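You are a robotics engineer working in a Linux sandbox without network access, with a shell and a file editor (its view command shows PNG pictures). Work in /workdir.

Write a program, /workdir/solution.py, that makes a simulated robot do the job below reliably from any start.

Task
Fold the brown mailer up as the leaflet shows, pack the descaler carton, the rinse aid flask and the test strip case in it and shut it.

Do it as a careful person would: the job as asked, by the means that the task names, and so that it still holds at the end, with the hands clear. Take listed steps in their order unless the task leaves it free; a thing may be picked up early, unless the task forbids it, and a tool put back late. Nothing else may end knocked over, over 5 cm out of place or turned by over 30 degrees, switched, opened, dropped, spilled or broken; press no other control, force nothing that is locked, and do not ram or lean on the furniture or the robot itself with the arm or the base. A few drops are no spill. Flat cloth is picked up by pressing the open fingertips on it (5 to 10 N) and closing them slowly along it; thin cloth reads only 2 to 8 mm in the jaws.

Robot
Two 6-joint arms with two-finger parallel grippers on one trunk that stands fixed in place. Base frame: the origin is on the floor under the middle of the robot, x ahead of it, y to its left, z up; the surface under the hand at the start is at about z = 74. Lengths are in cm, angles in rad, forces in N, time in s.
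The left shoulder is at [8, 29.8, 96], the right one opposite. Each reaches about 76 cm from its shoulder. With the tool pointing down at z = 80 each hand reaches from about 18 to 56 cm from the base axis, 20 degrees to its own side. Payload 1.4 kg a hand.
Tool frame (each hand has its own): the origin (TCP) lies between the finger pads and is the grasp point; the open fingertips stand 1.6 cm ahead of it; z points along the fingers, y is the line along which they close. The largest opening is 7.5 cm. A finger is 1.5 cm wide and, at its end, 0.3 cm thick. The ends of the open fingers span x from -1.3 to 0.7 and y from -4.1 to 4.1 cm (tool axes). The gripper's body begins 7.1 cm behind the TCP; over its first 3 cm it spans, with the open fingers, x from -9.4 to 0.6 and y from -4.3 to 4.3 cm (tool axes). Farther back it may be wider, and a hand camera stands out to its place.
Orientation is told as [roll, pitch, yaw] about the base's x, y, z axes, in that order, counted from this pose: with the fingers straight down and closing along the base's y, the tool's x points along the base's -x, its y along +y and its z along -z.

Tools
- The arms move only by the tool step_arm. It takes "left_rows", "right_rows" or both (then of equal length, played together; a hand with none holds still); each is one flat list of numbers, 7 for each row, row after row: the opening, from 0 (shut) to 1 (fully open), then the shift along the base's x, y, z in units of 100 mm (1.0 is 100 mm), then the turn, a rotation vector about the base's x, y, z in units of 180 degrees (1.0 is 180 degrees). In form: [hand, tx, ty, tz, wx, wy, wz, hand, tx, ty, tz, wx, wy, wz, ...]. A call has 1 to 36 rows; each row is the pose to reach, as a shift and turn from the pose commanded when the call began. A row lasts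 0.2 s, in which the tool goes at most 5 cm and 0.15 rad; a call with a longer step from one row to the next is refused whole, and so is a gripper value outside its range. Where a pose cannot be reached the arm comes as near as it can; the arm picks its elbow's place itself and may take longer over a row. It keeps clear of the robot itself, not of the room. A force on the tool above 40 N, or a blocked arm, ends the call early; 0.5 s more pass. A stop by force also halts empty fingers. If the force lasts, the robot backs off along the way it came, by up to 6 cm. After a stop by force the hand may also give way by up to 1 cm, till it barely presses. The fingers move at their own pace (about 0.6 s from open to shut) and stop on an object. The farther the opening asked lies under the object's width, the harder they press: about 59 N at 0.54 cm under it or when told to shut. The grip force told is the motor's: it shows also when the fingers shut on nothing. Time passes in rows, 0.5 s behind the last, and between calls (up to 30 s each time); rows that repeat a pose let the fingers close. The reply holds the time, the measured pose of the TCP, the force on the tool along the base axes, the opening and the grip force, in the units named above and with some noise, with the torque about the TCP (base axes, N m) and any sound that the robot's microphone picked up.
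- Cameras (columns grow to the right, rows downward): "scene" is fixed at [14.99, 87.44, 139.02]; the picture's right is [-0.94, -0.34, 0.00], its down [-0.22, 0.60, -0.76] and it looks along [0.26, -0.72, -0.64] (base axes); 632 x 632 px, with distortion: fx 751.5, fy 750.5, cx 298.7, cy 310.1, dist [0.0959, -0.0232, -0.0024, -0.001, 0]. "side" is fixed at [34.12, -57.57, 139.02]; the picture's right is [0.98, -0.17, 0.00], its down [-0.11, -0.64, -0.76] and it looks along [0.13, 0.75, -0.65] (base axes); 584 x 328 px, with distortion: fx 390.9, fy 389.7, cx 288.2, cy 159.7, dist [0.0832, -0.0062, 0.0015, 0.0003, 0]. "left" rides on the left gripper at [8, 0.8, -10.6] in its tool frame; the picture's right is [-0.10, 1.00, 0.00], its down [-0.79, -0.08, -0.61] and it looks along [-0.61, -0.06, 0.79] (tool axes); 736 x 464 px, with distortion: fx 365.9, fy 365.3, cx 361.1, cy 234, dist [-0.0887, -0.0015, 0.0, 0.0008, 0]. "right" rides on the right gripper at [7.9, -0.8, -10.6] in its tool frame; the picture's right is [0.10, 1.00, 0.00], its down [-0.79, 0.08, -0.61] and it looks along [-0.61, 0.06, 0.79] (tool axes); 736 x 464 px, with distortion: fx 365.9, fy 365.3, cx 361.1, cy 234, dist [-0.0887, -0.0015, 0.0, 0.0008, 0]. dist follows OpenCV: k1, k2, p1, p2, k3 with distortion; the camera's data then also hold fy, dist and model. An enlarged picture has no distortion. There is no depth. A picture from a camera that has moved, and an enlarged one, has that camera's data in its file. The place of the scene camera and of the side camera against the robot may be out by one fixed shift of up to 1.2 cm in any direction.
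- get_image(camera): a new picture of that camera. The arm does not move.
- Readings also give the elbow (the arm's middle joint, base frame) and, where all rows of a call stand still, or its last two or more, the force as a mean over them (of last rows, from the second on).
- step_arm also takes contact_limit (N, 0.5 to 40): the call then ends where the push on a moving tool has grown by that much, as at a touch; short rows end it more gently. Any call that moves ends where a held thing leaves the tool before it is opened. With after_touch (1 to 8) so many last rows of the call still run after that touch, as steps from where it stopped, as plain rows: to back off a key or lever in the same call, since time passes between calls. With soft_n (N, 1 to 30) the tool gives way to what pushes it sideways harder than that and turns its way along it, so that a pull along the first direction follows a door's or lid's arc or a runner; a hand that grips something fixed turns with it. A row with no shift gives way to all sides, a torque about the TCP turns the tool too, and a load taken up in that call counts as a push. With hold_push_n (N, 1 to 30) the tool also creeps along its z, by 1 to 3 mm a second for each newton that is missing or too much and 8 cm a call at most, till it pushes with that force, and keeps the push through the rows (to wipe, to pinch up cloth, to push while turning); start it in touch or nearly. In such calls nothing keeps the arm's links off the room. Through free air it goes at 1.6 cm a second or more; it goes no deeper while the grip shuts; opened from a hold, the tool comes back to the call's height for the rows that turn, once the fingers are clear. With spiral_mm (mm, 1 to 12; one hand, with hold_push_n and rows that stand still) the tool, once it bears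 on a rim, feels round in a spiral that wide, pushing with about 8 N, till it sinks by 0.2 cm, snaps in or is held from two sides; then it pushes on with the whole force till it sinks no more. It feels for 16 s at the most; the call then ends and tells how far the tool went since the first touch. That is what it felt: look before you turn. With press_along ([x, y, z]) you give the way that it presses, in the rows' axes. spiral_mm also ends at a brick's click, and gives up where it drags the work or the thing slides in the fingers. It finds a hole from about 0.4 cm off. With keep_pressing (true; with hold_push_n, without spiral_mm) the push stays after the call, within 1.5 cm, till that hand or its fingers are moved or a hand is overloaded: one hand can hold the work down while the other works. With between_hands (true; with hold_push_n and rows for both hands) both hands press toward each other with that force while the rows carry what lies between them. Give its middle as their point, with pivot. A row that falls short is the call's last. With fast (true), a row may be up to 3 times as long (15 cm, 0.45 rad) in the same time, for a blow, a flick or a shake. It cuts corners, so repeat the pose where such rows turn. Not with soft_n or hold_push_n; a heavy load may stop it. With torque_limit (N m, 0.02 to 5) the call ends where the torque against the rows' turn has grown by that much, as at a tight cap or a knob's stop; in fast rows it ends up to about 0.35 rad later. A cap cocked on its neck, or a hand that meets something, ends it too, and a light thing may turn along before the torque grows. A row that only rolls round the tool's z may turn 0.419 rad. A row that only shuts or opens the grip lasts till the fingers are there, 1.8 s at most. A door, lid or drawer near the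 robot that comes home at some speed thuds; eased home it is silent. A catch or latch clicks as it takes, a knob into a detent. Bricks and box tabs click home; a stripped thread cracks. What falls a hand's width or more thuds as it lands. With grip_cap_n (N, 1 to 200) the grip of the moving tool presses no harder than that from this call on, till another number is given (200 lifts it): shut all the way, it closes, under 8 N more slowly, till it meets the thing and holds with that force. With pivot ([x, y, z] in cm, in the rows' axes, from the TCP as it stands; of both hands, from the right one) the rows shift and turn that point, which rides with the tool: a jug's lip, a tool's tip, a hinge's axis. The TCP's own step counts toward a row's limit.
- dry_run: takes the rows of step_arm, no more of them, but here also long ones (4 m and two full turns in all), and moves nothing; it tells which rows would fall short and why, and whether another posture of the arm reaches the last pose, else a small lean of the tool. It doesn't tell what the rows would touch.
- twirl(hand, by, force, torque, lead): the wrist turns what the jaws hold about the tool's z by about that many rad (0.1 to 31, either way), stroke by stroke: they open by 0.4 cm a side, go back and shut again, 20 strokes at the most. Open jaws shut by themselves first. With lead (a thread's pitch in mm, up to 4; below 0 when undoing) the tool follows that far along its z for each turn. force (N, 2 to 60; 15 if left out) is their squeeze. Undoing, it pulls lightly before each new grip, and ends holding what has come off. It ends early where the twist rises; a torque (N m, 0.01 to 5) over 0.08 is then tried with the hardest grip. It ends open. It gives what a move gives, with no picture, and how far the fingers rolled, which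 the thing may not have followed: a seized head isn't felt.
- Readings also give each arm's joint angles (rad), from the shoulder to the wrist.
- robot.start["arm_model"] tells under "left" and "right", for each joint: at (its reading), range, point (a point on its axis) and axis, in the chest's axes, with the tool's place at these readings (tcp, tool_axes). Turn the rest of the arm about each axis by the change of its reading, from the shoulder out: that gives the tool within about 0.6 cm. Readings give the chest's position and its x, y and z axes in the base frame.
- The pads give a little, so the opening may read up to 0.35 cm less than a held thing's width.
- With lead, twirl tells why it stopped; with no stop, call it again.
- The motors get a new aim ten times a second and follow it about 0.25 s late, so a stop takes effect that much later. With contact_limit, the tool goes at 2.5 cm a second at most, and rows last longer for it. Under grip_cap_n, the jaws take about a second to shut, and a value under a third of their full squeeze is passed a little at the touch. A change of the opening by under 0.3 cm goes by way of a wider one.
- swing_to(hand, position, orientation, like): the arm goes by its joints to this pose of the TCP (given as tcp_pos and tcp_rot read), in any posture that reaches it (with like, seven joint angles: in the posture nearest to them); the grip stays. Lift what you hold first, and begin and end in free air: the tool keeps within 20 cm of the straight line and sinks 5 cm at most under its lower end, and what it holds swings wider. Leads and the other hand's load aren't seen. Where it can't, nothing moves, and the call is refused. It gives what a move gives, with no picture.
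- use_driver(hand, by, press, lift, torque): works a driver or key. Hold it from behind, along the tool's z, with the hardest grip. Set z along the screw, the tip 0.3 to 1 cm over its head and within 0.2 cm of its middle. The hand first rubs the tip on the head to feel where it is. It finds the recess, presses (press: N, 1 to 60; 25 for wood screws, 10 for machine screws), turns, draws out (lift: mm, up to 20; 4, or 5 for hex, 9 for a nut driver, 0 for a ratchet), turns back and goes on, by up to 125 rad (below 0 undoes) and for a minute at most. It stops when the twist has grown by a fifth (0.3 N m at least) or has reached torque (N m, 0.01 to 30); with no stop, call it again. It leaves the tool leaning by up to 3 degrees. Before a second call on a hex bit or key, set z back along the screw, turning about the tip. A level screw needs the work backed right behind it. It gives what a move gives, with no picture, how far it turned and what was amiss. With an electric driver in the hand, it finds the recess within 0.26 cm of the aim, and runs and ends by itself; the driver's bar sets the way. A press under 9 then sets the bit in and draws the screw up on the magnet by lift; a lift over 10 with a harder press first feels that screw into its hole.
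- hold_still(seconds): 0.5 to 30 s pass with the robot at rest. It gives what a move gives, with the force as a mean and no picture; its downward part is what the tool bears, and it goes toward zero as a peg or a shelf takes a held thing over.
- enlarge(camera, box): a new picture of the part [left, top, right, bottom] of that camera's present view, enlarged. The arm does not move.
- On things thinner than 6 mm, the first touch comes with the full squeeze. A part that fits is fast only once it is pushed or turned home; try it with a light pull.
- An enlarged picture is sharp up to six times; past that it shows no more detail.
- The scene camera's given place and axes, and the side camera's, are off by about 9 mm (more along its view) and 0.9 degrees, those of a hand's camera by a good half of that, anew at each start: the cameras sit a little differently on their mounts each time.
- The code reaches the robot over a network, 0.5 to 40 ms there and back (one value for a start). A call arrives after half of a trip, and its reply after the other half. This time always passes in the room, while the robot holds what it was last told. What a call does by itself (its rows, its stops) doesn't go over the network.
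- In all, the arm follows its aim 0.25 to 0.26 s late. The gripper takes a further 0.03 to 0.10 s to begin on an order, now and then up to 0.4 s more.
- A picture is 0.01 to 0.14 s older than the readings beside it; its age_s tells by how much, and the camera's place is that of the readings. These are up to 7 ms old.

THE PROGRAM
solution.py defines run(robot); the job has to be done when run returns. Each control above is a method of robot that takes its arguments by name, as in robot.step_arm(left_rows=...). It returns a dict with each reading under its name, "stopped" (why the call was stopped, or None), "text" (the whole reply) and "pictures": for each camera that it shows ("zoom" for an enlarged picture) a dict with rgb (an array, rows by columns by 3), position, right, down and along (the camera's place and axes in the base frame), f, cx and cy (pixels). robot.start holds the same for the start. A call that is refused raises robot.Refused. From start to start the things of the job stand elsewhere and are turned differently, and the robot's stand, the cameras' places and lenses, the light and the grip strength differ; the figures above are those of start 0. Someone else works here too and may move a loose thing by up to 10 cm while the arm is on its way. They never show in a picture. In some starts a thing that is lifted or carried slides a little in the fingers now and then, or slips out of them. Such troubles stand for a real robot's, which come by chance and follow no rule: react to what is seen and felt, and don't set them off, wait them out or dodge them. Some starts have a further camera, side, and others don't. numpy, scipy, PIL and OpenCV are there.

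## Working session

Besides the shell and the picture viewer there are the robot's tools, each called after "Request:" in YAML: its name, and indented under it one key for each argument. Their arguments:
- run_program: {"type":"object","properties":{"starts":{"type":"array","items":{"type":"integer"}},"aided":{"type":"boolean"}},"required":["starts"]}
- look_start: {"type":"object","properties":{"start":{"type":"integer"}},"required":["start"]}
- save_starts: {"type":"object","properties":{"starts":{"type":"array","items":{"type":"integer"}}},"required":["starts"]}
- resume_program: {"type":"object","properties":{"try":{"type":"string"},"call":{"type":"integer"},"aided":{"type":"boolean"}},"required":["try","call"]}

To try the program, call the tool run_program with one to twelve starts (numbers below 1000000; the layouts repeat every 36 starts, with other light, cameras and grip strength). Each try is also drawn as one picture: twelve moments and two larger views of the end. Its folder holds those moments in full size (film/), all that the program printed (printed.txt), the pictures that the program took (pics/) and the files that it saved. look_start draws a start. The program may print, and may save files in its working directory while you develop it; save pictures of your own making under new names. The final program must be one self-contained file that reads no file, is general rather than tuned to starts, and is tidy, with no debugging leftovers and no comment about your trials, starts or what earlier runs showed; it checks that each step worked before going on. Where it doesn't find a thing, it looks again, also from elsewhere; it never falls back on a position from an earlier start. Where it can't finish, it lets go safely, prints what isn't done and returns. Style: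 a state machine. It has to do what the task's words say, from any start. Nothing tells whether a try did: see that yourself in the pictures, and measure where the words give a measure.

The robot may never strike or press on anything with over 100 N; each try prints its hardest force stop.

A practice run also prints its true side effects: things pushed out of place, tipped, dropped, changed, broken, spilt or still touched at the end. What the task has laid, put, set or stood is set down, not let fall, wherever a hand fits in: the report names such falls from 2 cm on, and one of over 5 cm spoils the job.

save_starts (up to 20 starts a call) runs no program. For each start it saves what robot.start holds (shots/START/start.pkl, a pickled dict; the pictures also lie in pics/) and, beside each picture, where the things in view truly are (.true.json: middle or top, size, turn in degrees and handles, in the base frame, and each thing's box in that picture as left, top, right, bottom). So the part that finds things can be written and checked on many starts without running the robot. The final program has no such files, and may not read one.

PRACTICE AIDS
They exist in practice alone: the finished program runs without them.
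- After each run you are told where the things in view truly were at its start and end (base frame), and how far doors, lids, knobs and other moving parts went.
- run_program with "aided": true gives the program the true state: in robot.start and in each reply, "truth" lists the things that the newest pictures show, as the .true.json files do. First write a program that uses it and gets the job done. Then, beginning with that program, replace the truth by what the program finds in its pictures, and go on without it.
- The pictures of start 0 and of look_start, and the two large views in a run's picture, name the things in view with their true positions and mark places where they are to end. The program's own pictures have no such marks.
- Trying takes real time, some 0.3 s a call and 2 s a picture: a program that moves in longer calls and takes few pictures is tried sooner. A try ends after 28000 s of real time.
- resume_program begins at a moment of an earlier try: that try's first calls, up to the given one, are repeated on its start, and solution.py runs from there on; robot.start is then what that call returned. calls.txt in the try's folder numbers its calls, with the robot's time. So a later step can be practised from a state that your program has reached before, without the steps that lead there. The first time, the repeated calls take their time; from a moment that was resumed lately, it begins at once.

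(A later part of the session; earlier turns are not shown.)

```bash
cd /workdir; cat src/a_geo.py src/f_moves.py
```

```text
"""Folds the flat mailer, packs the three items and shuts the lid.

The program is a state machine (class Job).  Each state looks at the mailer with
a hand camera, does one fold, looks again and names the state that comes next.

Lengths are in cm, forces in N, torques in N m.  Joint angles are in rad, all
other angles in degrees.  The mailer's own frame has its origin on the table under
the middle of the base panel, x toward the right wall and y toward the lid.
"""
import re
from collections import Counter, namedtuple
from itertools import product, takewhile

import cv2
import numpy as np
from scipy.optimize import least_squares
from scipy.spatial.distance import cdist
from scipy.spatial.transform import Rotation

# ------------------------------------------------------------------ geometry

DEG = np.pi / 180
TABLE = 74.0
X, Y, Z = np.eye(3)
DOWN = np.diag([-1.0, 1.0, -1.0])


class Setback(Exception):
    """A step did not go as planned; the state machine looks again and carries on."""


def vec(*values):
    return np.array(values, float)


def norm(v):
    return float(np.linalg.norm(v))


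def sin(angle):
    return np.sin(angle * DEG)


def cos(angle):
    return np.cos(angle * DEG)


def wrap(angle):
    return (angle + 180) % 360 - 180


def cross(a, b):
    return vec(a[1] * b[2] - a[2] * b[1], a[2] * b[0] - a[0] * b[2], a[0] * b[1] - a[1] * b[0])


def turn(axis, angle=1.0):
    """The matrix of a turn by angle * |axis| degrees about the axis."""
    return cv2.Rodrigues(np.asarray(axis, float) * (angle * DEG))[0]


def turn_of(matrix):
    """A matrix's turn as a vector in degrees."""
    return Rotation.from_matrix(matrix).as_rotvec() / DEG


def way(outward, angle):
    """The direction that rises by the angle from a level one."""
    return outward * cos(angle) + Z * sin(angle)


def aim(fingers, tail):
    """Tool axes with z along `fingers` and the gripper's long side (-x) toward `tail`."""
    z = fingers / norm(fingers)
    x = z * (tail @ z) - tail
    x = x / norm(x)
    return np.array([x, cross(z, x), z]).T


class Pose:
    """A hand's place, its axes, its opening, and the force and torque it is to exert."""

    def __init__(self, place, axes, width=0.0, force=(0, 0, 0), torque=(0, 0, 0)):
        self.place = np.asarray(place, float)
        self.axes = axes
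        self.width = width
        self.force = np.asarray(force, float)
        self.torque = np.asarray(torque, float)

    def opened(self, width):
        return Pose(self.place, self.axes, width, self.force, self.torque)

    def loaded(self, force=(0, 0, 0), at=None, torque=(0, 0, 0)):
        lever = np.zeros(3) if at is None else (at - self.place) / 100
        return Pose(self.place, self.axes, self.width, force, cross(lever, force) + torque)

    def shifted(self, by):
        return Pose(self.place + by, self.axes, self.width)

    def raised(self, by):
        return self.shifted(by * Z)

    def drawn(self, by):
        return self.shifted(-by * self.axes[:, 2])

    def turned(self, matrix, about=0.0, shift=0.0):
        place = about + matrix @ (self.place - about) + shift
        return Pose(place, matrix @ self.axes, self.width, matrix @ self.force, matrix @ self.torque)

    def toward(self, other, part):
        def mix(a, b):
            return a + (b - a) * part
        axes = turn(turn_of(other.axes @ self.axes.T), part) @ self.axes
        return Pose(mix(self.place, other.place), axes, mix(self.width, other.width),
                    mix(self.force, other.force), mix(self.torque, other.torque))


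def tips_at(point, fingers, tail, width=0.0, force=(0, 0, 0), jaw=None, lean=0.0):
    """The pose that puts the fingertips at a point.

    With `jaw`, the tip of the finger on that side goes there.  `lean` lifts the
    gripper's long side, so that the tips rest on their other corner.
    """
    axes = aim(fingers, tail) @ turn(Y, -lean)
    side = 0.0 if jaw is None else np.sign(axes[:, 1] @ jaw) * width / 2
    tip = vec(0.6 * min(1.0, max(-1.0, lean / 8)), side, 1.6)
    return Pose(point - axes @ tip, axes, width).loaded(force, at=point)


class Frame:
    """A place on the table and a turn about the vertical."""

    def __init__(self, x, y, yaw):
        self.origin = vec(x, y, TABLE)
        self.yaw = wrap(yaw)
        self.axes = turn(Z, yaw)

    def points(self, local):
        return self.origin + np.asarray(local, float) @ self.axes.T

    def local(self, points):
        return (points - self.origin) @ self.axes

    def pose(self, local):
        return local.turned(self.axes, shift=self.origin)

    def poses(self, path):
        return [self.pose(local) for local in path]

    def local_pose(self, pose):
        return pose.turned(self.axes.T, self.origin, -self.origin)

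    def toward(self, other, part):
        x, y, _ = self.origin + (other.origin - self.origin) * part
        return Frame(x, y, self.yaw + wrap(other.yaw - self.yaw) * part)

    def near(self, other, distance, angle):
        return norm(other.origin - self.origin) < distance and abs(wrap(other.yaw - self.yaw)) < angle


# -------------------------------------------------------------------- mailer

HANDS = ('left', 'right')
OTHER = {'left': 'right', 'right': 'left'}
SIGN = {'left': -1, 'right': 1}
CARD = 0.3
WALL = 6.91
HALF_DEPTH = 5.39
LID_DEPTH = 10.46


def flipped(outline, sx=1, sy=1):
    points = [(sx * x, sy * y) for x, y in outline]
    return points if sx * sy > 0 else points[::-1]


def symmetric(outline):
    return outline + flipped(outline, -1)


def blank_panels():
    """Each panel's parent, a point on its crease, the crease's axis and its flat outline."""
    ear = [(9.49, 5.68), (14.2, 5.68), (14.62, 6.08), (14.62, 10.5), (12.1, 11.95), (9.49, 12.18)]
    wing = [(8.72, 12.57), (9.9, 12.7), (11.0, 13.1), (12.9, 14.6), (14.7, 16.85), (14.72, 19.9), (8.72, 22.05)]
    outer = [(9.82, -5.5), (16.73, -5.5), (16.73, 5.5), (9.82, 5.5)]
    top = [(16.73, -5.13), (17.41, -5.13), (17.41, 5.13), (16.73, 5.13)]
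    inner = [(17.41, -5.13), (24.3, -4.82), (24.3, 4.82), (17.41, 5.13)]
    panels = {
        'base': (None, 0 * X, X, symmetric([(9.82, -5.39), (9.82, 5.39)])),
        'front': ('base', -5.39 * Y, -X, symmetric([(9.49, -12.3), (9.49, -5.39)])),
        'back': ('base', 5.39 * Y, X, symmetric([(9.49, 5.39), (9.49, 12.3)])),
        'lid': ('back', 12.3 * Y, X, symmetric([(8.72, 12.3), (8.72, 22.76)])),
        'tuck': ('lid', 22.76 * Y, X, symmetric([(8.35, 22.76), (8.35, 26.6), (7.6, 28.3), (5.9, 29.0)])),
    }
    for side, k in SIGN.items():
        panels[side + ' front ear'] = ('front', k * 9.49 * X, -k * Y, flipped(ear, k, -1))
        panels[side + ' back ear'] = ('back', k * 9.49 * X, -k * Y, flipped(ear, k))
        panels[side + ' wing'] = ('lid', k * 8.72 * X, -k * Y, flipped(wing, k))
        panels[side + ' outer'] = ('base', k * 9.82 * X, -k * Y, flipped(outer, k))
        panels[side + ' top'] = (side + ' outer', k * 16.73 * X, -k * Y, flipped(top, k))
        panels[side + ' inner'] = (side + ' top', k * 17.41 * X, -k * Y, flipped(inner, k))
    return panels


PANELS = blank_panels()
NAMES = list(PANELS)
INDEX = {name: i for i, name in enumerate(NAMES)}
PARENT = [INDEX.get(panel[0], -1) for panel in PANELS.values()]
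OUTLINES = [np.array(panel[3]) for panel in PANELS.values()]


def panel_borders():
    """For each panel, rows (a, b, c) such that a x + b y + c is the distance outside a border."""
    borders = np.tile(vec(0, 0, -99), (len(NAMES), 8, 1))
    for i, outline in enumerate(OUTLINES):
        along = np.roll(outline, -1, axis=0) - outline
        outward = along[:, ::-1] * (1, -1) / np.linalg.norm(along, axis=1)[:, None]
        borders[i, :len(outline)] = np.c_[outward, -(outward * outline).sum(1)]
    return borders


def panel_lineage():
    """Entry [i, j] is true where panel i turns with the crease of panel j."""
    lineage = np.eye(len(NAMES), dtype=bool)
    for i in range(1, len(NAMES)):
        lineage[i] |= lineage[PARENT[i]]
    return lineage


BORDERS = panel_borders()
LINEAGE = panel_lineage()


class Mailer:
    """The mailer's place and the angle of each crease, with its panels in the base frame."""

    def __init__(self, frame, angles=None):
        self.frame = frame
        self.angles = np.zeros(len(NAMES)) if angles is None else np.array(angles, float)
        self.axes = np.empty((len(NAMES), 3, 3))
        self.origins = np.empty((len(NAMES), 3))
        self.axes[0], self.origins[0] = frame.axes, frame.origin + CARD / 2 * Z
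        for i in range(1, len(NAMES)):
            _, pivot, axis, _ = PANELS[NAMES[i]]
            fold = turn(axis, self.angles[i])
            self.axes[i] = self.axes[PARENT[i]] @ fold
            self.origins[i] = self.origins[PARENT[i]] + self.axes[PARENT[i]] @ (pivot - fold @ pivot)

    def __getitem__(self, name):
        return self.angles[INDEX[name]]

    def folded(self, changes):
        angles = self.angles.copy()
        for name, angle in changes.items():
            angles[INDEX[name]] = angle
        return Mailer(self.frame, angles)

    def moved(self, frame):
        return Mailer(frame, self.angles)

    def corners(self, i):
        return self.origins[i] + OUTLINES[i] @ self.axes[i, :, :2].T

    def outline(self, names=NAMES):
        return [self.corners(INDEX[name]) for name in names]

    def in_panels(self, points):
        """The points in each panel's own axes: panels by points by 3."""
        return (points[None] - self.origins[:, None]) @ self.axes

    def distances(self, points):
        """The distance of each point from each panel."""
        local = self.in_panels(points)
        return np.hypot(np.maximum(outside_borders(local), 0), local[..., 2]) - CARD / 2

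    def room(self, body, skip=()):
        """The clearance of balls (x, y, z, radius) from the panels that stand up from the table."""
        standing = [i for i, name in enumerate(NAMES) if name not in skip and self.corners(i)[:, 2].max() > TABLE + 2]
        return (self.distances(body[:, :3])[standing] - body[:, 3]).min(initial=9.0) if standing else 9.0

    def hides(self, eye, points):
        """Whether a panel lies between the eye and each point."""
        start, end = self.in_panels(eye[None]), self.in_panels(points)
        through = (start[..., 2] * end[..., 2] < 0) & (np.abs(end[..., 2]) > CARD * 0.6)
        part = start[..., 2] / np.where(through, start[..., 2] - end[..., 2], 1.0)
        return (through & (outside_borders(start + (end - start) * part[..., None]) < 0.1)).any(0)


def outside_borders(local):
    return (local[..., :2] @ BORDERS[..., :2].transpose(0, 2, 1) + BORDERS[:, None, :, 2]).max(-1)


# --------------------------------------------------------------------- moves
# A move is a dict of named paths in the mailer's frame.  It begins with 'over', a
# pose in free air from which the hand looks once more, and ends with 'leave'.
# k is +1 for the right side and -1 for the left.

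# For each flap that is lifted from the table: a point on its crease, the way to its
# free edge, its length and the crease's stiffness in N m per rad.
FLAPS = {
    'front': (vec(0, -HALF_DEPTH, 0), -Y, WALL, 0.38),
    'right wing': (vec(8.72, 18.3, 0), X, 6.0, 0.19),
    'left wing': (vec(-8.72, 18.3, 0), -X, 6.0, 0.19),
    'right inner': (vec(17.41, 0, 0), X, 6.89, 0.2),
    'left inner': (vec(-17.41, 0, 0), -X, 6.89, 0.2),
}
SIDE_LEAN = 22
CRANK_HOLD = (-5.5, -2.4)


def key_poses(move):
    return [path[i] for path in move.values() for i in sorted({0, len(path) // 2, len(path) - 1})]


def crease_moment(stiffness, angle):
    return stiffness * (0.47 * angle + 5) * DEG


def gazing(place, target):
    """The pose at a place from which the hand's camera has a clear view of a target."""
    axes = DOWN
    for _ in range(3):
        sight = target - (place + axes @ vec(8, 0, -10.6))
        axes = aim(sight, Z) @ turn(Y, 21)
    return Pose(place, axes, FULL_WIDTH)


def holding(spot, tail, lean, width=FULL_WIDTH, push=25, brace=0 * X):
    """Fingertips pin a flat panel to the table; `brace` slants the push."""
    def at(up, force=0):
        return tips_at(vec(*spot, CARD + up), -Z, tail, width, force * (brace - Z), lean=lean)

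    return {'over': [at(9)], 'down': [at(0.8)], 'press': [at(0, 3), at(0, 3), at(0, push)], 'leave': [at(0), at(1.5), at(10)]}


def prying(flap, along, tail, lean, top):
    """One fingertip pins a flap near its crease and the other scrapes up to its edge; then the hand tips it up."""
    hinge, outward, length, _ = FLAPS[flap]
    inset = max(length + 0.7 - FULL_WIDTH, -0.5)
    wide = length + 0.7 - inset
    pin = hinge + along * cross(Z, outward) + inset * outward + CARD * Z

    def at(angle, width, up=0.0, push=0, on_edge=0.0):
        force = push * (0.22 * sin(lean) * tail - Z)
        pose = tips_at(pin + up * Z, -way(outward, angle + 90), tail, width, force, -outward, lean)
        pose.torque += cross(0.07 * outward, -on_edge * Z)
        return pose

    def pinched(angle, on_edge):
        span = length - inset * cos(angle)
        return at(angle, span, 0, 21, on_edge).opened(span - 1)

    return {'over': [at(-2, wide, 6)],
            'down': [at(-2, wide, 0.9)],
            'press': [at(-2, wide, 0, 3), at(-2.3, wide, 0, 21, 2)],
            'close': [pinched(-2.3, 2)],
            'lift': [pinched(angle, -angle / 20) for angle in np.linspace(0, top, 5)[1:]],
            'leave': [at(top, FULL_WIDTH, 0, 21), at(top, FULL_WIDTH, 0.3, 2), at(top - 4, FULL_WIDTH, 2),
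                      at(top / 2, FULL_WIDTH, 6)]}


def wedging(flap, along, tail, lean, tilt, rest, top):
    """A finger goes under a flap's raised edge, lifts it and pushes it over to the angle `top`."""
    hinge, outward, length, stiffness = FLAPS[flap]
    shut = tilt > 22
    hinge = hinge + along * cross(Z, outward) + 0.3 * shut * outward
    radius, full, slope = length - 1.2, 0.0 if shut else FULL_WIDTH, 90 - tilt

    def on_face(angle, radius, width, force=(0, 0, 0)):
        point = hinge + radius * way(outward, angle) + CARD / 2 * (Z + way(outward, angle - 90) * min(1, angle / 60))
        return tips_at(point, -way(outward, slope), tail, width, force, outward, lean)

    def at(angle):
        push = crease_moment(stiffness, angle) * 100 / (length if angle < slope else radius)
        inward = np.interp(angle, (30, 70, 100, 140), (5.5, 3, 2.5, 1))
        force = (push * way(outward, angle + 90) - inward * way(outward, angle)) * (angle > rest - 3)
        width = np.interp(angle, (20, 80), (full, 0.4 * full))
        if angle >= slope:
            return on_face(angle, radius, width, force)
        bite = np.interp(angle, (35, 70), (length * sin(10) - 0.3, 1.2))
        point = hinge + CARD / 2 * Z + length * way(outward, angle) - bite * way(outward, slope - 12 * shut)
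        return tips_at(point, -way(outward, slope), tail, width, force, outward, lean)

    start = 10 if rest < 22 else rest
    beside = on_face(0, length + 1, full).raised(0.25 if tilt > 4 else 0.45) if rest < 22 else at(start).shifted(1.5 * outward)
    return {'over': [beside.raised(6)],
            'down': [beside],
            'meet': [at(start).loaded(), at(start)],
            'fold': [at(angle) for angle in np.linspace(start, top, int((top - start) / 11) + 2)[1:]],
            'back': [at(angle) for angle in np.linspace(top, 98, 4)[1:]] + [at(88).loaded()],
            'leave': [at(88).drawn(6.5).opened(4.5)]}


def gripping(point, fingers, tail, lean, width=4.0):
    """The jaws come down on either side of a standing panel and shut on it."""
    grip = tips_at(point, fingers, tail, lean=lean)
    return {'over': [grip.drawn(6.5).opened(width)], 'down': [grip.opened(width)], 'shut': [grip],
            'leave': [grip, grip.opened(3), grip.opened(3), grip.drawn(6.5).opened(3)]}


def flap_gripping(mailer, flap, along, angle, end, lean):
    """The jaws near the edge of a standing flap, as if it stood at this angle; the tail points to one end of its crease."""
    hinge, outward, length, _ = FLAPS[flap]
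    local, i, across = mailer.moved(Frame(0, 0, 0)), INDEX[flap], cross(Z, outward)
    point = local.origins[i] + local.axes[i] @ (hinge + along * across + (length - 2.4) * outward) - TABLE * Z
    axes = local.folded({flap: angle}).axes[i]
    return gripping(point, -axes @ outward, axes @ across * end, lean)


def cranking(lean):
    """The hand carries the level lid up and forward by its right wing, which folds the back wall."""
    stem = way(X, 95)
    move = gripping(vec(8.72, 16.3, CARD / 2) + 2.0 * stem, -stem, Y, lean, 4.5)
    lid_crease = vec(0, HALF_DEPTH + WALL, CARD / 2)

    def at(wall, lid, down, effort):
        top = vec(0, HALF_DEPTH, CARD / 2) + WALL * way(Y, wall)
        pose = move['shut'][0].turned(turn(X, lid), lid_crease, top - lid_crease)
        force = 9.0 * effort * way(Y, wall + 90) - down * way(Y, wall)
        about_holder = (CRANK_HOLD[0] - 8.72) / 100 * force[1]
        return pose.loaded(force, at=top + 8.72 * X, torque=vec(-0.29 * effort, 0, about_holder))

    last = at(86, 4, 0, 0)
    move.update(
        fold=[at(*stage) for stage in ((15, 0, 0, 0.3), (30, 0, 0, 0.48), (50, 0, 0, 0.7), (70, 0, 2, 0.9), (90, 0, 4, 1),
                                       (110, 3, 5, 1.05), (125, 6, 5, 1.1), (136, 9, 4, 1.12), (145, 11, 3, 1.17))],
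        back=[at(*stage) for stage in ((132, 10, 3, 0.75), (118, 8, 2, 0.5), (104, 6, 1, 0.3), (88, 4, 0, 0.1))],
        leave=[last.opened(3.75), last.opened(3.75), last.drawn(7).opened(3.75)])
    return move


def ear_pose(k, j, wall, ear, width=0.0, radius=3.4, height=4.6, facing=None):
    """The jaws astride an ear from above; j is +1 for the back wall and -1 for the front."""
    up, inward = way(j * Y, wall), way(j * Y, wall + 90)

    def along(angle):
        return k * X * cos(angle) + inward * sin(angle)

    point = vec(k * 9.49, j * HALF_DEPTH, CARD / 2) + radius * along(ear) + height * up
    return tips_at(point, -up, -j * along(ear if facing is None else facing), width, lean=SIDE_LEAN * (j > 0))


def ear_twisting(k, j, wall, rest):
    """The hand grips an ear from above and turns it well past square."""
    top = 149 if j > 0 else 155
    start = max(rest, 0 if j > 0 else 22)

    def at(ear, effort):
        return ear_pose(k, j, 89, ear).loaded(torque=j * k * -effort * crease_moment(0.128, ear) * way(j * Y, 89))

    first = ear_pose(k, j, wall, rest, 3.4, 3.2, facing=start).shifted(0.2 * (j < 0) * (rest < 22) * -Y)
    free = ear_pose(k, j, 89, 92, 1.9)
    return {'over': [first.raised(7)],
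            'down': [first],
            'shut': [ear_pose(k, j, wall, start + 8, 2.25), ear_pose(k, j, wall, start + 8)],
            'fold': [at(ear, 1) for ear in np.linspace(start + 20, top, 12)],
            'back': [at(ear, (ear - 90) / 70) for ear in np.linspace(top, 92, 6)[1:]],
            'leave': [free, free, free.raised(7)]}


def propping(k, wall, ear):
    """The hand holds a back ear so that the back wall stands upright."""
    def at(wall, ear, width):
        return ear_pose(k, 1, wall, ear, width, height=4.4)

    return {'over': [at(wall, ear, 3).raised(7)], 'down': [at(wall, ear, 3)], 'shut': [at(wall, ear, 0)],
            'press': [at(91, 90, 0), at(92, 90, 0).loaded(-14 * Z)],
            'leave': [at(90, 90, 0), at(88, 90, 2.25), at(88, 90, 2.25), at(88, 90, 2.25).raised(8)]}


def wall_gripping(k, y, height, lean, push):
    """The hand grips a finished side wall and presses it to the table."""
    move = gripping(vec(k * 9.48, y, height), -Z, Y, lean, 3.0)
    grip = move['shut'][0]
    move['press'] = [grip.loaded(-push * Z, at=vec(k * 9.48, y, height))]
    return move


def fork(k, x, z, tilt, width, inward=0, down=0):
    """The tip of the outer finger at (x, z), with the hand tilted outward, bearing on the side wall's top."""
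    pose = tips_at(vec(k * x, -0.4, z), -way(k * X, 90 - tilt), Y, width, jaw=k * X, lean=SIDE_LEAN)
    return pose.loaded(vec(-k * inward, 0, -down), at=vec(k * 9.4, -0.4, 7))


def side_rolling(k, risen):
    """The fingers lift a side wall by its edge unless it has risen, sweep it in over the ears and press its top down."""
    outward = k * X

    def at_edge(outer, inner, bite, preload):
        edge = (vec(k * 10.12, -0.4, CARD / 2) + WALL * way(outward, outer) + 0.68 * way(outward, outer + inner / 2)
                + 6.89 * way(outward, outer + inner) + CARD / 2 * way(outward, outer + inner - 90))
        force = 1.5 * way(outward, outer + inner + 90) - preload * way(outward, outer + inner / 2)
        return tips_at(edge - bite * way(outward, 70), -way(outward, 58), Y, 0, force, lean=SIDE_LEAN)

    def leading(x, z, inward=0, down=0):
        return fork(k, x + 3 * cos(45), z - 3 * sin(45), 45, 3, inward, down)

    start = leading(21, 6.5) if risen else tips_at(vec(k * 25.5, -0.4, 0.4), -way(outward, 58), Y, lean=SIDE_LEAN)
    lift = [at_edge(*stage) for stage in ((8, 18, 0.9, 3), (16, 24, 1.0, 2.5), (26, 30, 1.8, 2), (36, 36, 3.2, 1))]
    return {'over': [start.raised(6)],
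            'down': [start],
            'meet': [start if risen else at_edge(0, 11, 0.9, 2.5)],
            'sweep': lift * (not risen) + [leading(*stage) for stage in (
                (18, 6.5), (17, 6.5), (15, 7, 2, 0), (12, 8.5, 2.5, 0), (9.3, 8.6, 3, 1), (8.5, 8.3, 5, 4), (7.9, 7.9, 4, 6))],
            'press': [fork(k, 10, z, 45, 3, 2, down) for z, down in ((5, 8), (4.2, 10), (3.5, 14), (3.4, 17))],
            'upright': [fork(k, 10, 3.6, 24, 3.2, 1, 2), fork(k, 10.6, 2.8, -8, 3.2)],
            'leave': [fork(k, 11, 2.4, 0, 2.8), fork(k, 11, 9.5, 0, 2.8)]}


def side_locking(k, push):
    """The jaws shut on a rolled side wall and slide down it till its tabs snap into the slots."""
    def at(x, z, down=0, width=0.0):
        return fork(k, x, z, -8, 1.6, 0, down).opened(width)

    return {'shut': [at(10.6, 2.8, 4)], 'loosen': [at(10.6, 2.6, 7)], 'slide': [at(10.7, 1.7, push)],
            'open': [at(10.7, 1.7, 0, width) for width in np.linspace(0.6, 2.3, 9)]}


def side_seating(k):
    """Shut fingertips press a side wall's top home."""
    def at(z, push=0):
        return tips_at(vec(k * 9.3, -0.4, z), -Z, Y, 0, -push * Z, lean=SIDE_LEAN)

    return {'over': [at(10)], 'down': [at(8.2)], 'press': [at(7.5, 3), at(7.3, 17)], 'leave': [at(7.3), at(12)]}


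def item_grip(name, end, lean, skew=0, along=0):
    """In an item's own frame, the jaws across it; the gripper's long side points to the given end."""
    size = ITEMS[name][0]
    grip = tips_at(vec(-end * (along + lean / 25), 0, size[2] - 1.25), -Z, turn(Z, skew) @ X * end, lean=max(lean, 0))
    grip = grip.turned(turn(grip.axes[:, 1], -min(lean, 0)), grip.place + 1.3 * grip.axes[:, 2])
    wide = grip.opened(FULL_WIDTH)
    return {'over': [wide.raised(7)], 'near': [wide.raised(2.2)], 'down': [wide], 'shut': [grip]}


def dragging(name, toward, slope, distance):
    """In an item's own frame, two fingertips reach behind it and pull it in the given direction."""
    behind = np.abs(toward) @ ITEMS[name][0] / 2 + 1.9
    hook = tips_at(-behind * toward + 0.6 * Z, -way(toward, slope), Z, 3.0)
    pulled = hook.shifted(distance * toward)
    return {'over': [hook.shifted(2 * toward + 6 * Z)], 'near': [hook.raised(3)], 'down': [hook],
            'pull': [hook.toward(pulled, 0.5), pulled], 'leave': [pulled.shifted(-toward + Z), pulled.raised(7)]}
```

```bash
cd /workdir; cat src/h_crew.py src/i_job.py
```

```text
# ---------------------------------------------------------- moving and looking

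LOOKOUTS = ((30, 24, 100), (28, 34, 99), (25, 44, 98), (22, 52, 100))


def locate(views, guess, shapes, reach):
    """The fit of the mailer to the views.

    `shapes` are the crease angles that it may have by now; `reach` is how far it may have slid.
    """
    def fitted(mailer, slide, loose):
        creases = np.where(np.abs(mailer.angles) > 1, 2.5, 0.3)
        creases[[INDEX[name] for name in loose]] = 10
        return Fit(views, mailer, vec(1, 1, 3) * slide, creases, [0.05, 0.05, 0.05, 0.12, 0.12, 0.12])

    loose = sorted({name for shape in shapes for name in shape})
    fit = fitted(guess, reach, loose)
    fit.align([0, 1, 2], vec(0.4, 0.4, 1.5) * reach, 3)
    fit.refine()
    if shapes:
        placed = fit.mailer()
        chosen = max((placed.folded(shape) for shape in shapes), key=lambda mailer: fitted(mailer, 1, ()).full_score(0 * fit.change))
        fit = fitted(chosen, 1, loose)
        fit.refine((8, 6, 4, 3, 3))
    return fit


class Crew(Arms):
    """Takes the hands round the mailer and keeps track of it."""

    def __init__(self, robot):
        super().__init__(robot)
        self.mailer = None
        self.shapes = []
        self.releases = {}
        self.laden = None

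    def body(self, hand):
        return balls(hand, self.pose(hand), self.joints(hand))

    def clearances(self, hand, pose, other):
        q = joints_for(hand, pose)
        if joint_room(q) < -0.02:
            return np.full(6, -99.0)
        body = balls(hand, pose, q)
        load = [(*(pose.place + pose.axes @ vec(x, 0, 1)), 3) for x in (-2.5, 2.5) if hand == self.laden]
        return vec(self.mailer.room(np.vstack([body, *load])), gap(body, other) - 2.8, platform_room(body) - 0.3,
                   table_room(body) - 2, pose.place[2] - TABLE - 4.5, 60 - (body[:, 0] + body[:, 3]).max())

    def route(self, hand, goal):
        """A path through free air to the goal, or None."""
        start, other = self.goal(hand), self.body(OTHER[hand])
        if joint_room(joints_for(hand, goal)) < 0:
            return None
        needed = np.minimum(1.5, np.minimum(*(self.clearances(hand, pose, other) for pose in (start, goal))) - 0.3)
        needed[1] = max(needed[1], 0)
        home = Pose(vec(32, -26 * SIGN[hand], 99), DOWN, goal.width)
        for via, height in product(([], [home]), (0, 84, 88, 93, 98, 104)):
            first, last = (pose.raised(max(0, height - pose.place[2])) for pose in (start, goal))
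            stops = [stop for stop in (start, first, *via, last, goal) if joint_room(joints_for(hand, stop)) > -0.02]
            path = [pose for a, b in zip(stops, stops[1:]) if norm(a.place - b.place) > 0.01 for pose in joint_path(hand, a, b)]
            if all((self.clearances(hand, pose, other) >= needed).all() for pose in path):
                return path or [goal]
        return None

    def reach(self, hand, goal):
        path = self.route(hand, goal)
        if path is None and OTHER[hand] not in self.releases:
            self.park(OTHER[hand], LOOKOUTS[2:])
            path = self.route(hand, goal)
        if path is None:
            raise Setback(f'the {hand} hand finds no way')
        self.play({hand: path}, step=4.4, swing=7.7, hold=1, free=True)

    def park(self, hand, places=LOOKOUTS, avoid=None):
        """Takes a hand to a place from which it sees the mailer, clear of some balls."""
        middle = self.mailer.frame.points((0, 5, 0))
        for (x, y, z), part in product(places, (0, 0.25, 0.5, 1)):
            ahead = vec(x + 22, -y * SIGN[hand], TABLE)
            pose = gazing(vec(x, -y * SIGN[hand], z), middle + (ahead - middle) * part)
            if ease(hand, [pose])[0] > 0 and (avoid is None or gap(balls(hand, pose), avoid) > 6):
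                if norm(self.goal(hand).place - pose.place) < 1 and norm(turn_of(self.goal(hand).axes @ pose.axes.T)) < 15:
                    return
                path = self.route(hand, pose)
                if path:
                    self.play({hand: path}, step=4.4, swing=7.7, hold=1, free=True)
                    return

    def park_both(self):
        for hand in sorted(HANDS, key=lambda hand: self.goal(hand).place[2], reverse=True):
            self.park(hand)

    def look(self, cameras, reach=1.0):
        """Brings the mailer's pose and creases up to date."""
        views = [self.view(camera) for camera in cameras]
        for each in (reach, 3 * reach, 9 * reach):
            fit = locate(views, self.mailer, self.shapes, each)
            if fit.share > 0.55:
                self.mailer, self.shapes = fit.mailer(), []
                return
        raise Setback('the mailer is not seen clearly')

    def expect(self, changes, *others):
        """Notes the crease angles that a step should leave, and those that it may leave if it fails."""
        self.mailer = self.mailer.folded(changes)
        self.shapes = [changes, *others] * bool(others)

    def do(self, hand, path, **manner):
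        self.play({hand: self.mailer.frame.poses(path)}, **manner)

    def go_over(self, hand, move, frame):
        if OTHER[hand] not in self.releases:
            swept = np.vstack([balls(hand, pose) for pose in frame.poses(key_poses(move)) if joints_for(hand, pose) is not None])
            if gap(self.body(OTHER[hand]), swept) < 6:
                self.park(OTHER[hand], avoid=swept)
        self.reach(hand, frame.pose(move['over'][0]))

    def begin(self, hand, move):
        """Takes the hand over the place of a move, looks once more and goes down."""
        planned = self.mailer.frame
        self.go_over(hand, move, planned)
        self.look([hand])
        if not self.mailer.frame.near(planned, 2.5, 7):
            raise Setback('the mailer lies elsewhere now')
        self.releases[hand] = self.mailer.frame.poses(move['over'][::-1])
        self.do(hand, move['over'] + move['down'], hold=1, free=True)
        self.settle(hand)

    def hold(self, hand, move):
        """Sets a hand to hold the mailer till it is told to let go."""
        self.begin(hand, move)
        self.releases[hand] = self.mailer.frame.poses(move['leave'])
        if 'shut' in move:
            self.shut_on(hand, move['shut'])
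        self.do(hand, move['press'], step=0.4 if 'shut' not in move else 1)

    def shut_on(self, hand, path):
        self.do(hand, path, hold=3)
        if self.width(hand) < 0.08:
            raise Setback(f'the {hand} hand has missed the card')

    def let_go(self, hand, path=None):
        """Takes the hand off the mailer, along this path or the one that was kept for it."""
        kept = self.releases.pop(hand)
        self.arm[hand].cap, self.arm[hand].bias = FULL_GRIP, np.zeros(6)
        self.play({hand: self.mailer.frame.poses(path) if path else kept}, step=1.5)

# ------------------------------------------------------------- state machine

SEARCH = (((30, 30, 98), (42, 38)), ((36, 26, 100), (60, 26)), ((24, 36, 102), (30, 42)), ((34, 14, 100), (52, 8)),
          ((24, 18, 102), (28, 18)))
STANDING = {'front': 72, 'right wing': 86, 'left wing': 86, 'back': 66}
VISITS = {'inspect': 150, 'recover': 25, 'carry': 12, 'pry': 7}
ITEM_GRIP = 25


def lone(name, angles):
    return [{name: angle} for angle in angles]


def side_shape(side, outer, top, inner):
    return {side + ' outer': outer, side + ' top': top, side + ' inner': inner}


class Job(Crew):
    """The states.  Each is a method that returns the next state, or nothing to have the work inspected."""

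    def __init__(self, robot):
        super().__init__(robot)
        self.table = self.needed_room = None
        self.items, self.packed, self.locked = {}, [], set()
        self.visits = Counter()

    def work(self, state=('survey',)):
        while state != ('done',):
            self.visits[state] += 1
            if self.visits[state] > VISITS.get(state[0], 5):
                return self.give_up(state)
            state = self.step(state)
        print('The mailer is packed and shut.')

    def step(self, state):
        try:
            return getattr(self, state[0])(*state[1:]) or ('inspect',)
        except Setback as setback:
            print(f'{" ".join(state)}: {setback}')
            return 'recover',

    def recover(self):
        """Gets both hands off the work."""
        if self.laden:
            self.set_down(self.laden)
        for hand in reversed(list(self.releases)):
            pose = self.pose(hand).opened(min(FULL_WIDTH, self.width(hand) + 2))
            self.releases.pop(hand)
            self.arm[hand].cap = FULL_GRIP
            self.play({hand: [pose, pose, pose.drawn(3), pose.drawn(5).raised(4)]}, step=1.5)
        return ('survey',) if self.table is None else None

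    def give_up(self, state):
        try:
            self.recover()
            if self.mailer:
                self.park_both()
        except Setback as setback:
            print(setback)
        left = [name for name in ITEMS if name not in self.packed]
        print(f'Not done: the step "{" ".join(state)}" keeps failing.', f'Not packed: {", ".join(left)}.' * bool(left),
              'The mailer is not shut.')

    def inspect(self):
        """Looks at the work with both hands and names the next state."""
        self.park_both()
        self.look(HANDS, 1.5)
        return self.next_state()

    def next_state(self):
        mailer = self.mailer
        for name in ITEMS:
            if name not in self.items and name not in self.packed:
                return 'find', name
        if mailer['back'] < STANDING['back'] and not self.locked:
            for name, frame in self.items.items():
                if in_the_way(name, frame, self.needed_room):
                    return 'shift', name
            if mailer['back'] < 10 and not mailer.frame.near(self.table.flat_place, 2.5, 7):
                return self.raising(first_flap(mailer)) or ('carry',)
            return self.raising('right wing') or self.raising('left wing') or ('crank',)
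        if not mailer.frame.near(BUILDING_PLACE, 2.2, 6):
            return 'carry',
        if not self.locked and self.raising('front'):
            return self.raising('front')
        for side in ('right', 'left'):
            if mailer[side + ' outer'] < 20 and min(mailer[side + ' front ear'], mailer[side + ' back ear']) < 70:
                return 'twist_ears', side
        for side in ('right', 'left'):
            if side not in self.locked:
                return ('pry', side + ' inner') if mailer[side + ' inner'] < LIFTED else ('roll', side)
        for name in ITEMS:
            if name not in self.packed:
                return 'pack', name
        return 'shut_lid',

    def raising(self, flap):
        """The state that takes a flap further toward standing, if it does not stand."""
        if self.mailer[flap] < STANDING[flap]:
            return ('pry' if self.mailer[flap] < LIFTED else 'fold'), flap
        return None

    def survey(self):
        """Finds the blank and the items, and measures the errors of the arms and their cameras against the blank."""
        for hand in HANDS:
            self.restart(hand, self.width(hand))
        views = [self.view(camera) for camera in ('scene', *HANDS)]
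        for hand, view in zip(HANDS, views[1:]):
            self.calibration.fingers[hand] = fit_fingers(hand, [view])
            self.calibration.mounts[hand] = self.calibration.fingers[hand][0]
        fit = Fit(views, Mailer(find_blank(views)[0]), (2, 2, 4), np.zeros(len(NAMES)), (1, 1, 1, 2, 2, 3))
        fit.refine((16, 12, 9, 6, 4))
        self.mailer = fit.mailer()
        self.calibration.sightings, views = [], views[:1]
        for hand in HANDS:
            self.park(OTHER[hand], LOOKOUTS[2:])
            views += self.sight_blank(hand)
        self.mailer = Mailer(self.calibration.solve(self.mailer.frame))
        for hand in HANDS:
            self.relax(hand)
        for view in views[1:]:
            view.place, view.axes = self.calibration.camera(view.hand, view.joints)
        self.park_both()
        self.note_items(views[1:])
        for name in ITEMS:
            views += [] if name in self.items else self.search(name)
        self.table = Table(views, self.mailer.outline() + [item_corners(name, frame) for name, frame in self.items.items()])
        self.needed_room = self.table.working_room(self.mailer, first_flap(self.mailer))

    def sight_blank(self, hand):
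        """Takes pictures of the blank from several sides for the calibration."""
        views = []
        for pose in plan_sightings(hand, self.mailer.frame.points((0, 5, 0))):
            if self.route(hand, pose):
                self.reach(hand, pose)
                view = self.view(hand)
                fit = Fit([view], self.mailer, np.zeros(3), np.zeros(len(NAMES)), (2, 2, 1, 3, 3, 5))
                fit.align(Fit.CAMERAS + np.array([0, 1, 2, 5]), (2, 2, 1, 4))
                fit.refine()
                if fit.share > 0.6:
                    self.calibration.add(hand, view.joints, fit)
                    views.append(view)
        if len(views) < 4:
            raise Setback(f'the {hand} hand has seen too little of the blank')
        return views

    def note_items(self, views, names=ITEMS):
        for name in names:
            frame, quality = max((find_item(view, name) for view in views), key=lambda sighting: sighting[1])
            if quality > 0.55:
                self.items[name] = frame

    def find(self, name):
        self.search(name)

    def search(self, name):
        """Looks over the table till an item is seen; returns the views that it took."""
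        views = []
        for hand, ((x, y, z), (far, aside)) in product(HANDS if name.endswith('flask') else HANDS[::-1], SEARCH):
            k = -SIGN[hand]
            self.reach(hand, gazing(vec(x, k * y, z), vec(far, k * aside, TABLE)))
            views.append(self.view(hand))
            self.note_items(views[-1:], [each for each in ITEMS if each not in self.items and each not in self.packed])
            if name in self.items:
                return views
        raise Setback(f'the {name} is nowhere to be seen')

    def pry(self, flap):
        """Bends a flat flap so far that its edge stays off the table."""
        _, hand, move, _ = plan_prying(self.mailer, flap)
        self.begin(hand, move)
        self.expect({flap: 10}, *lone(flap, (0, 5, 15, 22)))
        self.do(hand, move['press'], step=0.4, hold=1)
        self.arm[hand].cap = 13
        self.do(hand, move['close'], hold=4)
        self.do(hand, move['lift'], step=2, hold=8)
        self.let_go(hand, move['leave'])

    def fold(self, flap):
        """Folds the front wall or a wing well past square, so that it stays standing."""
        (_, hand, move, swept), holder = plan_wedging(self.mailer, flap)
        self.hold(holder.hand, holder.move)
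        self.begin(hand, move)
        self.expect({flap: 84 if flap == 'front' else 102}, *lone(flap, range(0, 112, 8)))
        self.do(hand, move['meet'], step=0.5, hold=1)
        self.do(hand, move['fold'], step=1)
        if flap == 'front':
            self.trim(hand, 0.7)
            self.do(hand, move['fold'][-1:], hold=1)
        self.wait(10 if flap == 'front' else 6)
        self.let_go(hand, move['back'] + move['leave'])
        self.let_go(holder.hand)

    def carry(self):
        """Takes the mailer by a standing flap to the place where the next steps are done."""
        goal = BUILDING_PLACE if self.mailer['back'] > 10 else self.table.flat_place
        (_, hand, move, _), frames = plan_carrying(self.mailer, carrying_frames(self.mailer, goal, self.table.far))
        self.go_over(hand, move, self.mailer.frame)
        self.park(OTHER[hand], avoid=ease(hand, [frame.pose(move['shut'][0]) for frame in frames])[1])
        self.begin(hand, move)
        self.shut_on(hand, move['shut'])
        grip = move['shut'][0]
        self.play({hand: [frame.pose(grip.raised(0.4)) for frame in [self.mailer.frame] + frames[1:]] + [frames[-1].pose(grip)]},
                  swing=7.4, hold=1)
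        self.mailer = self.mailer.moved(frames[-1])
        self.settle(hand)
        self.let_go(hand, move['leave'])

    def crank(self):
        """Folds the back wall."""
        (_, hand, move, _), holder = plan_cranking(self.mailer)
        self.hold(holder.hand, holder.move)
        self.begin(hand, move)
        self.shut_on(hand, move['shut'])
        self.expect({'back': 77, 'lid': -86}, *({'back': angle, 'lid': -angle * 1.1} for angle in range(0, 90, 10)))
        self.do(hand, move['fold'], step=1)
        self.wait(10)
        self.do(hand, move['back'], step=1)
        self.let_go(hand, move['leave'])
        self.let_go(holder.hand)

    def twist_ears(self, side):
        """Turns the two ears of one side in."""
        k = SIGN[side]
        self.hold(OTHER[side], holding((-k * 20.5, 0), -k * X, -10))
        for j, wall in ((1, 'back'), (-1, 'front')):
            ear = f'{side} {wall} ear'
            if self.mailer[ear] < 70:
                move = ear_twisting(k, j, self.mailer[wall], self.mailer[ear])
                self.begin(side, move)
                self.shut_on(side, move['shut'])
                self.expect({ear: 90}, *lone(ear, range(0, 110, 12)))
                self.do(side, move['fold'], swing=7.4)
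                self.wait(6.5 + 1.5 * j)
                self.do(side, move['back'], swing=7.4)
                self.let_go(side, move['leave'])
        self.let_go(OTHER[side])

    def roll(self, side):
        """Rolls a side wall over the ears and presses its tabs into the slots."""
        k, other = SIGN[side], OTHER[side]
        if other in self.locked:
            self.hold(other, wall_gripping(-k, 0, 4, SIDE_LEAN, 12))
        else:
            self.hold(other, propping(-k, self.mailer['back'], self.mailer[other + ' back ear']))
            self.expect({'back': 90})
        move = side_rolling(k, self.mailer[side + ' outer'] > 25)
        self.begin(side, move)
        self.expect(side_shape(side, 90, 90, 90), *(side_shape(side, *shape) for shape in (
            (0, 0, 0), (0, 0, 12), (20, 10, 25), (35, 20, 45), (51, 25, 72), (51, 55, 60), (88, 69, 109))))
        self.do(side, move['meet'], step=0.5, hold=1)
        self.do(side, move['sweep'] + move['press'], step=1)
        self.wait(6)
        self.do(side, move['upright'])
        clicks, lock = self.clicks, side_locking(k, 14)
        self.do(side, lock['shut'], hold=2)
        self.arm[side].cap = 12
        self.do(side, lock['loosen'], hold=2)
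        self.do(side, lock['slide'], step=0.3)
        self.let_go(side, lock['open'] + move['leave'])
        seat = side_seating(k)
        self.do(side, seat['over'] + seat['down'], hold=2, free=True)
        self.settle(side)
        self.do(side, seat['press'], step=0.4, hold=2)
        self.do(side, seat['leave'], hold=1)
        if self.clicks > clicks:
            self.locked.add(side)
        self.let_go(other)

    def over_item(self, name, hand, move):
        """Takes the hand down to an item, with a look from above and one from close by; returns the item's frame."""
        planned = self.items[name]
        self.go_over(hand, move, planned)
        for path in (move['near'], move['down']):
            frame, quality = find_item(self.view(hand), name)
            if quality < 0.4:
                del self.items[name]
                raise Setback(f'the {name} is not under the hand')
            frame = self.items[name] = Frame(*frame.origin[:2], planned.yaw + wrap(2 * (frame.yaw - planned.yaw)) / 2)
            if not frame.near(planned, 3, 15):
                raise Setback(f'the {name} lies elsewhere now')
            self.releases[hand] = frame.poses(move['over'])
            self.play({hand: frame.poses([move['near'][0]] + path)}, step=2, hold=1, free=True)
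        self.settle(hand)
        return frame

    def pick(self, name, hand, move):
        grip = self.over_item(name, hand, move).pose(move['shut'][0])
        self.arm[hand].cap = ITEM_GRIP
        self.play({hand: [grip]}, hold=6)
        self.laden = hand
        self.check_load(name, hand)
        self.play({hand: [grip.raised(3.2)]}, step=1.2)
        self.check_load(name, hand)

    def check_load(self, name, hand):
        if abs(self.width(hand) - ITEMS[name][0][1]) > 0.9:
            raise Setback(f'the {name} is not in the jaws')

    def set_down(self, hand):
        """Lowers what the jaws hold till it bears on something, and lets go."""
        while self.width(hand) > 1 and self.error(hand)[2] > -0.35 and self.goal(hand).place[2] > TABLE + 1.3:
            self.play({hand: [self.goal(hand).raised(-0.5)]})
        pose = self.goal(hand).opened(min(FULL_WIDTH, self.width(hand) + 0.9))
        self.arm[hand].cap, self.laden = FULL_GRIP, None
        self.releases.pop(hand, None)
        self.play({hand: [pose] * 4 + [pose.raised(max(7, TABLE + 11.5 - pose.place[2]))]}, step=1.5)

    def shift(self, name):
        """Puts an item where it is out of the way and can be packed from, or drags it nearer."""
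        frame, built = self.items[name], self.mailer['back'] > 10
        others = [item_rim(other, place) for other, place in self.items.items() if other != name]
        room = room_map(self.mailer.outline()) - 4 if built else self.needed_room
        grips = plan_picking(name, frame, self.mailer)
        plan = plan_shifting(name, grips, free_spots(name, frame, self.table, room, others))
        if plan is None:
            _, hand, move, _ = plan_dragging(name, frame, self.mailer)
            frame = self.over_item(name, hand, move)
            self.play({hand: frame.poses(move['pull'])}, step=1.2)
            self.releases[hand] = frame.poses(move['leave'])
            self.let_go(hand)
            self.items[name] = Frame(*frame.points(move['pull'][-1].place - move['down'][-1].place)[:2], frame.yaw)
            self.note_items([self.view(hand)], [name])
            return
        (_, hand, move, _), spot = plan
        self.pick(name, hand, move)
        grip = spot.pose(move['shut'][0])
        self.reach(hand, grip.raised(3.2))
        self.check_load(name, hand)
        self.play({hand: [grip.raised(0.3)]}, step=1, hold=1, free=True)
        self.items[name] = spot
        self.set_down(hand)

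    def pack(self, name):
        """Lays an item in the box, on those that are there already."""
        floor = CARD + sum(ITEMS[each][0][2] for each in self.packed)
        plans = plan_packing(name, self.items[name], self.mailer, floor)
        if not plans:
            return 'shift', name
        (_, hand, move, _), (_, _, laying, _) = plans[0]
        self.pick(name, hand, move)
        self.go_over(hand, {'over': laying['beside'] + laying['over']}, self.mailer.frame)
        self.check_load(name, hand)
        self.do(hand, laying['over'], step=2, hold=1, free=True)
        self.settle(hand)
        self.check_load(name, hand)
        self.do(hand, laying['down'], step=1, hold=1, free=True)
        self.set_down(hand)
        self.packed.append(name)
        del self.items[name]

    def shut_lid(self):
        return 'done',


def run(robot):
    Job(robot).work()
```

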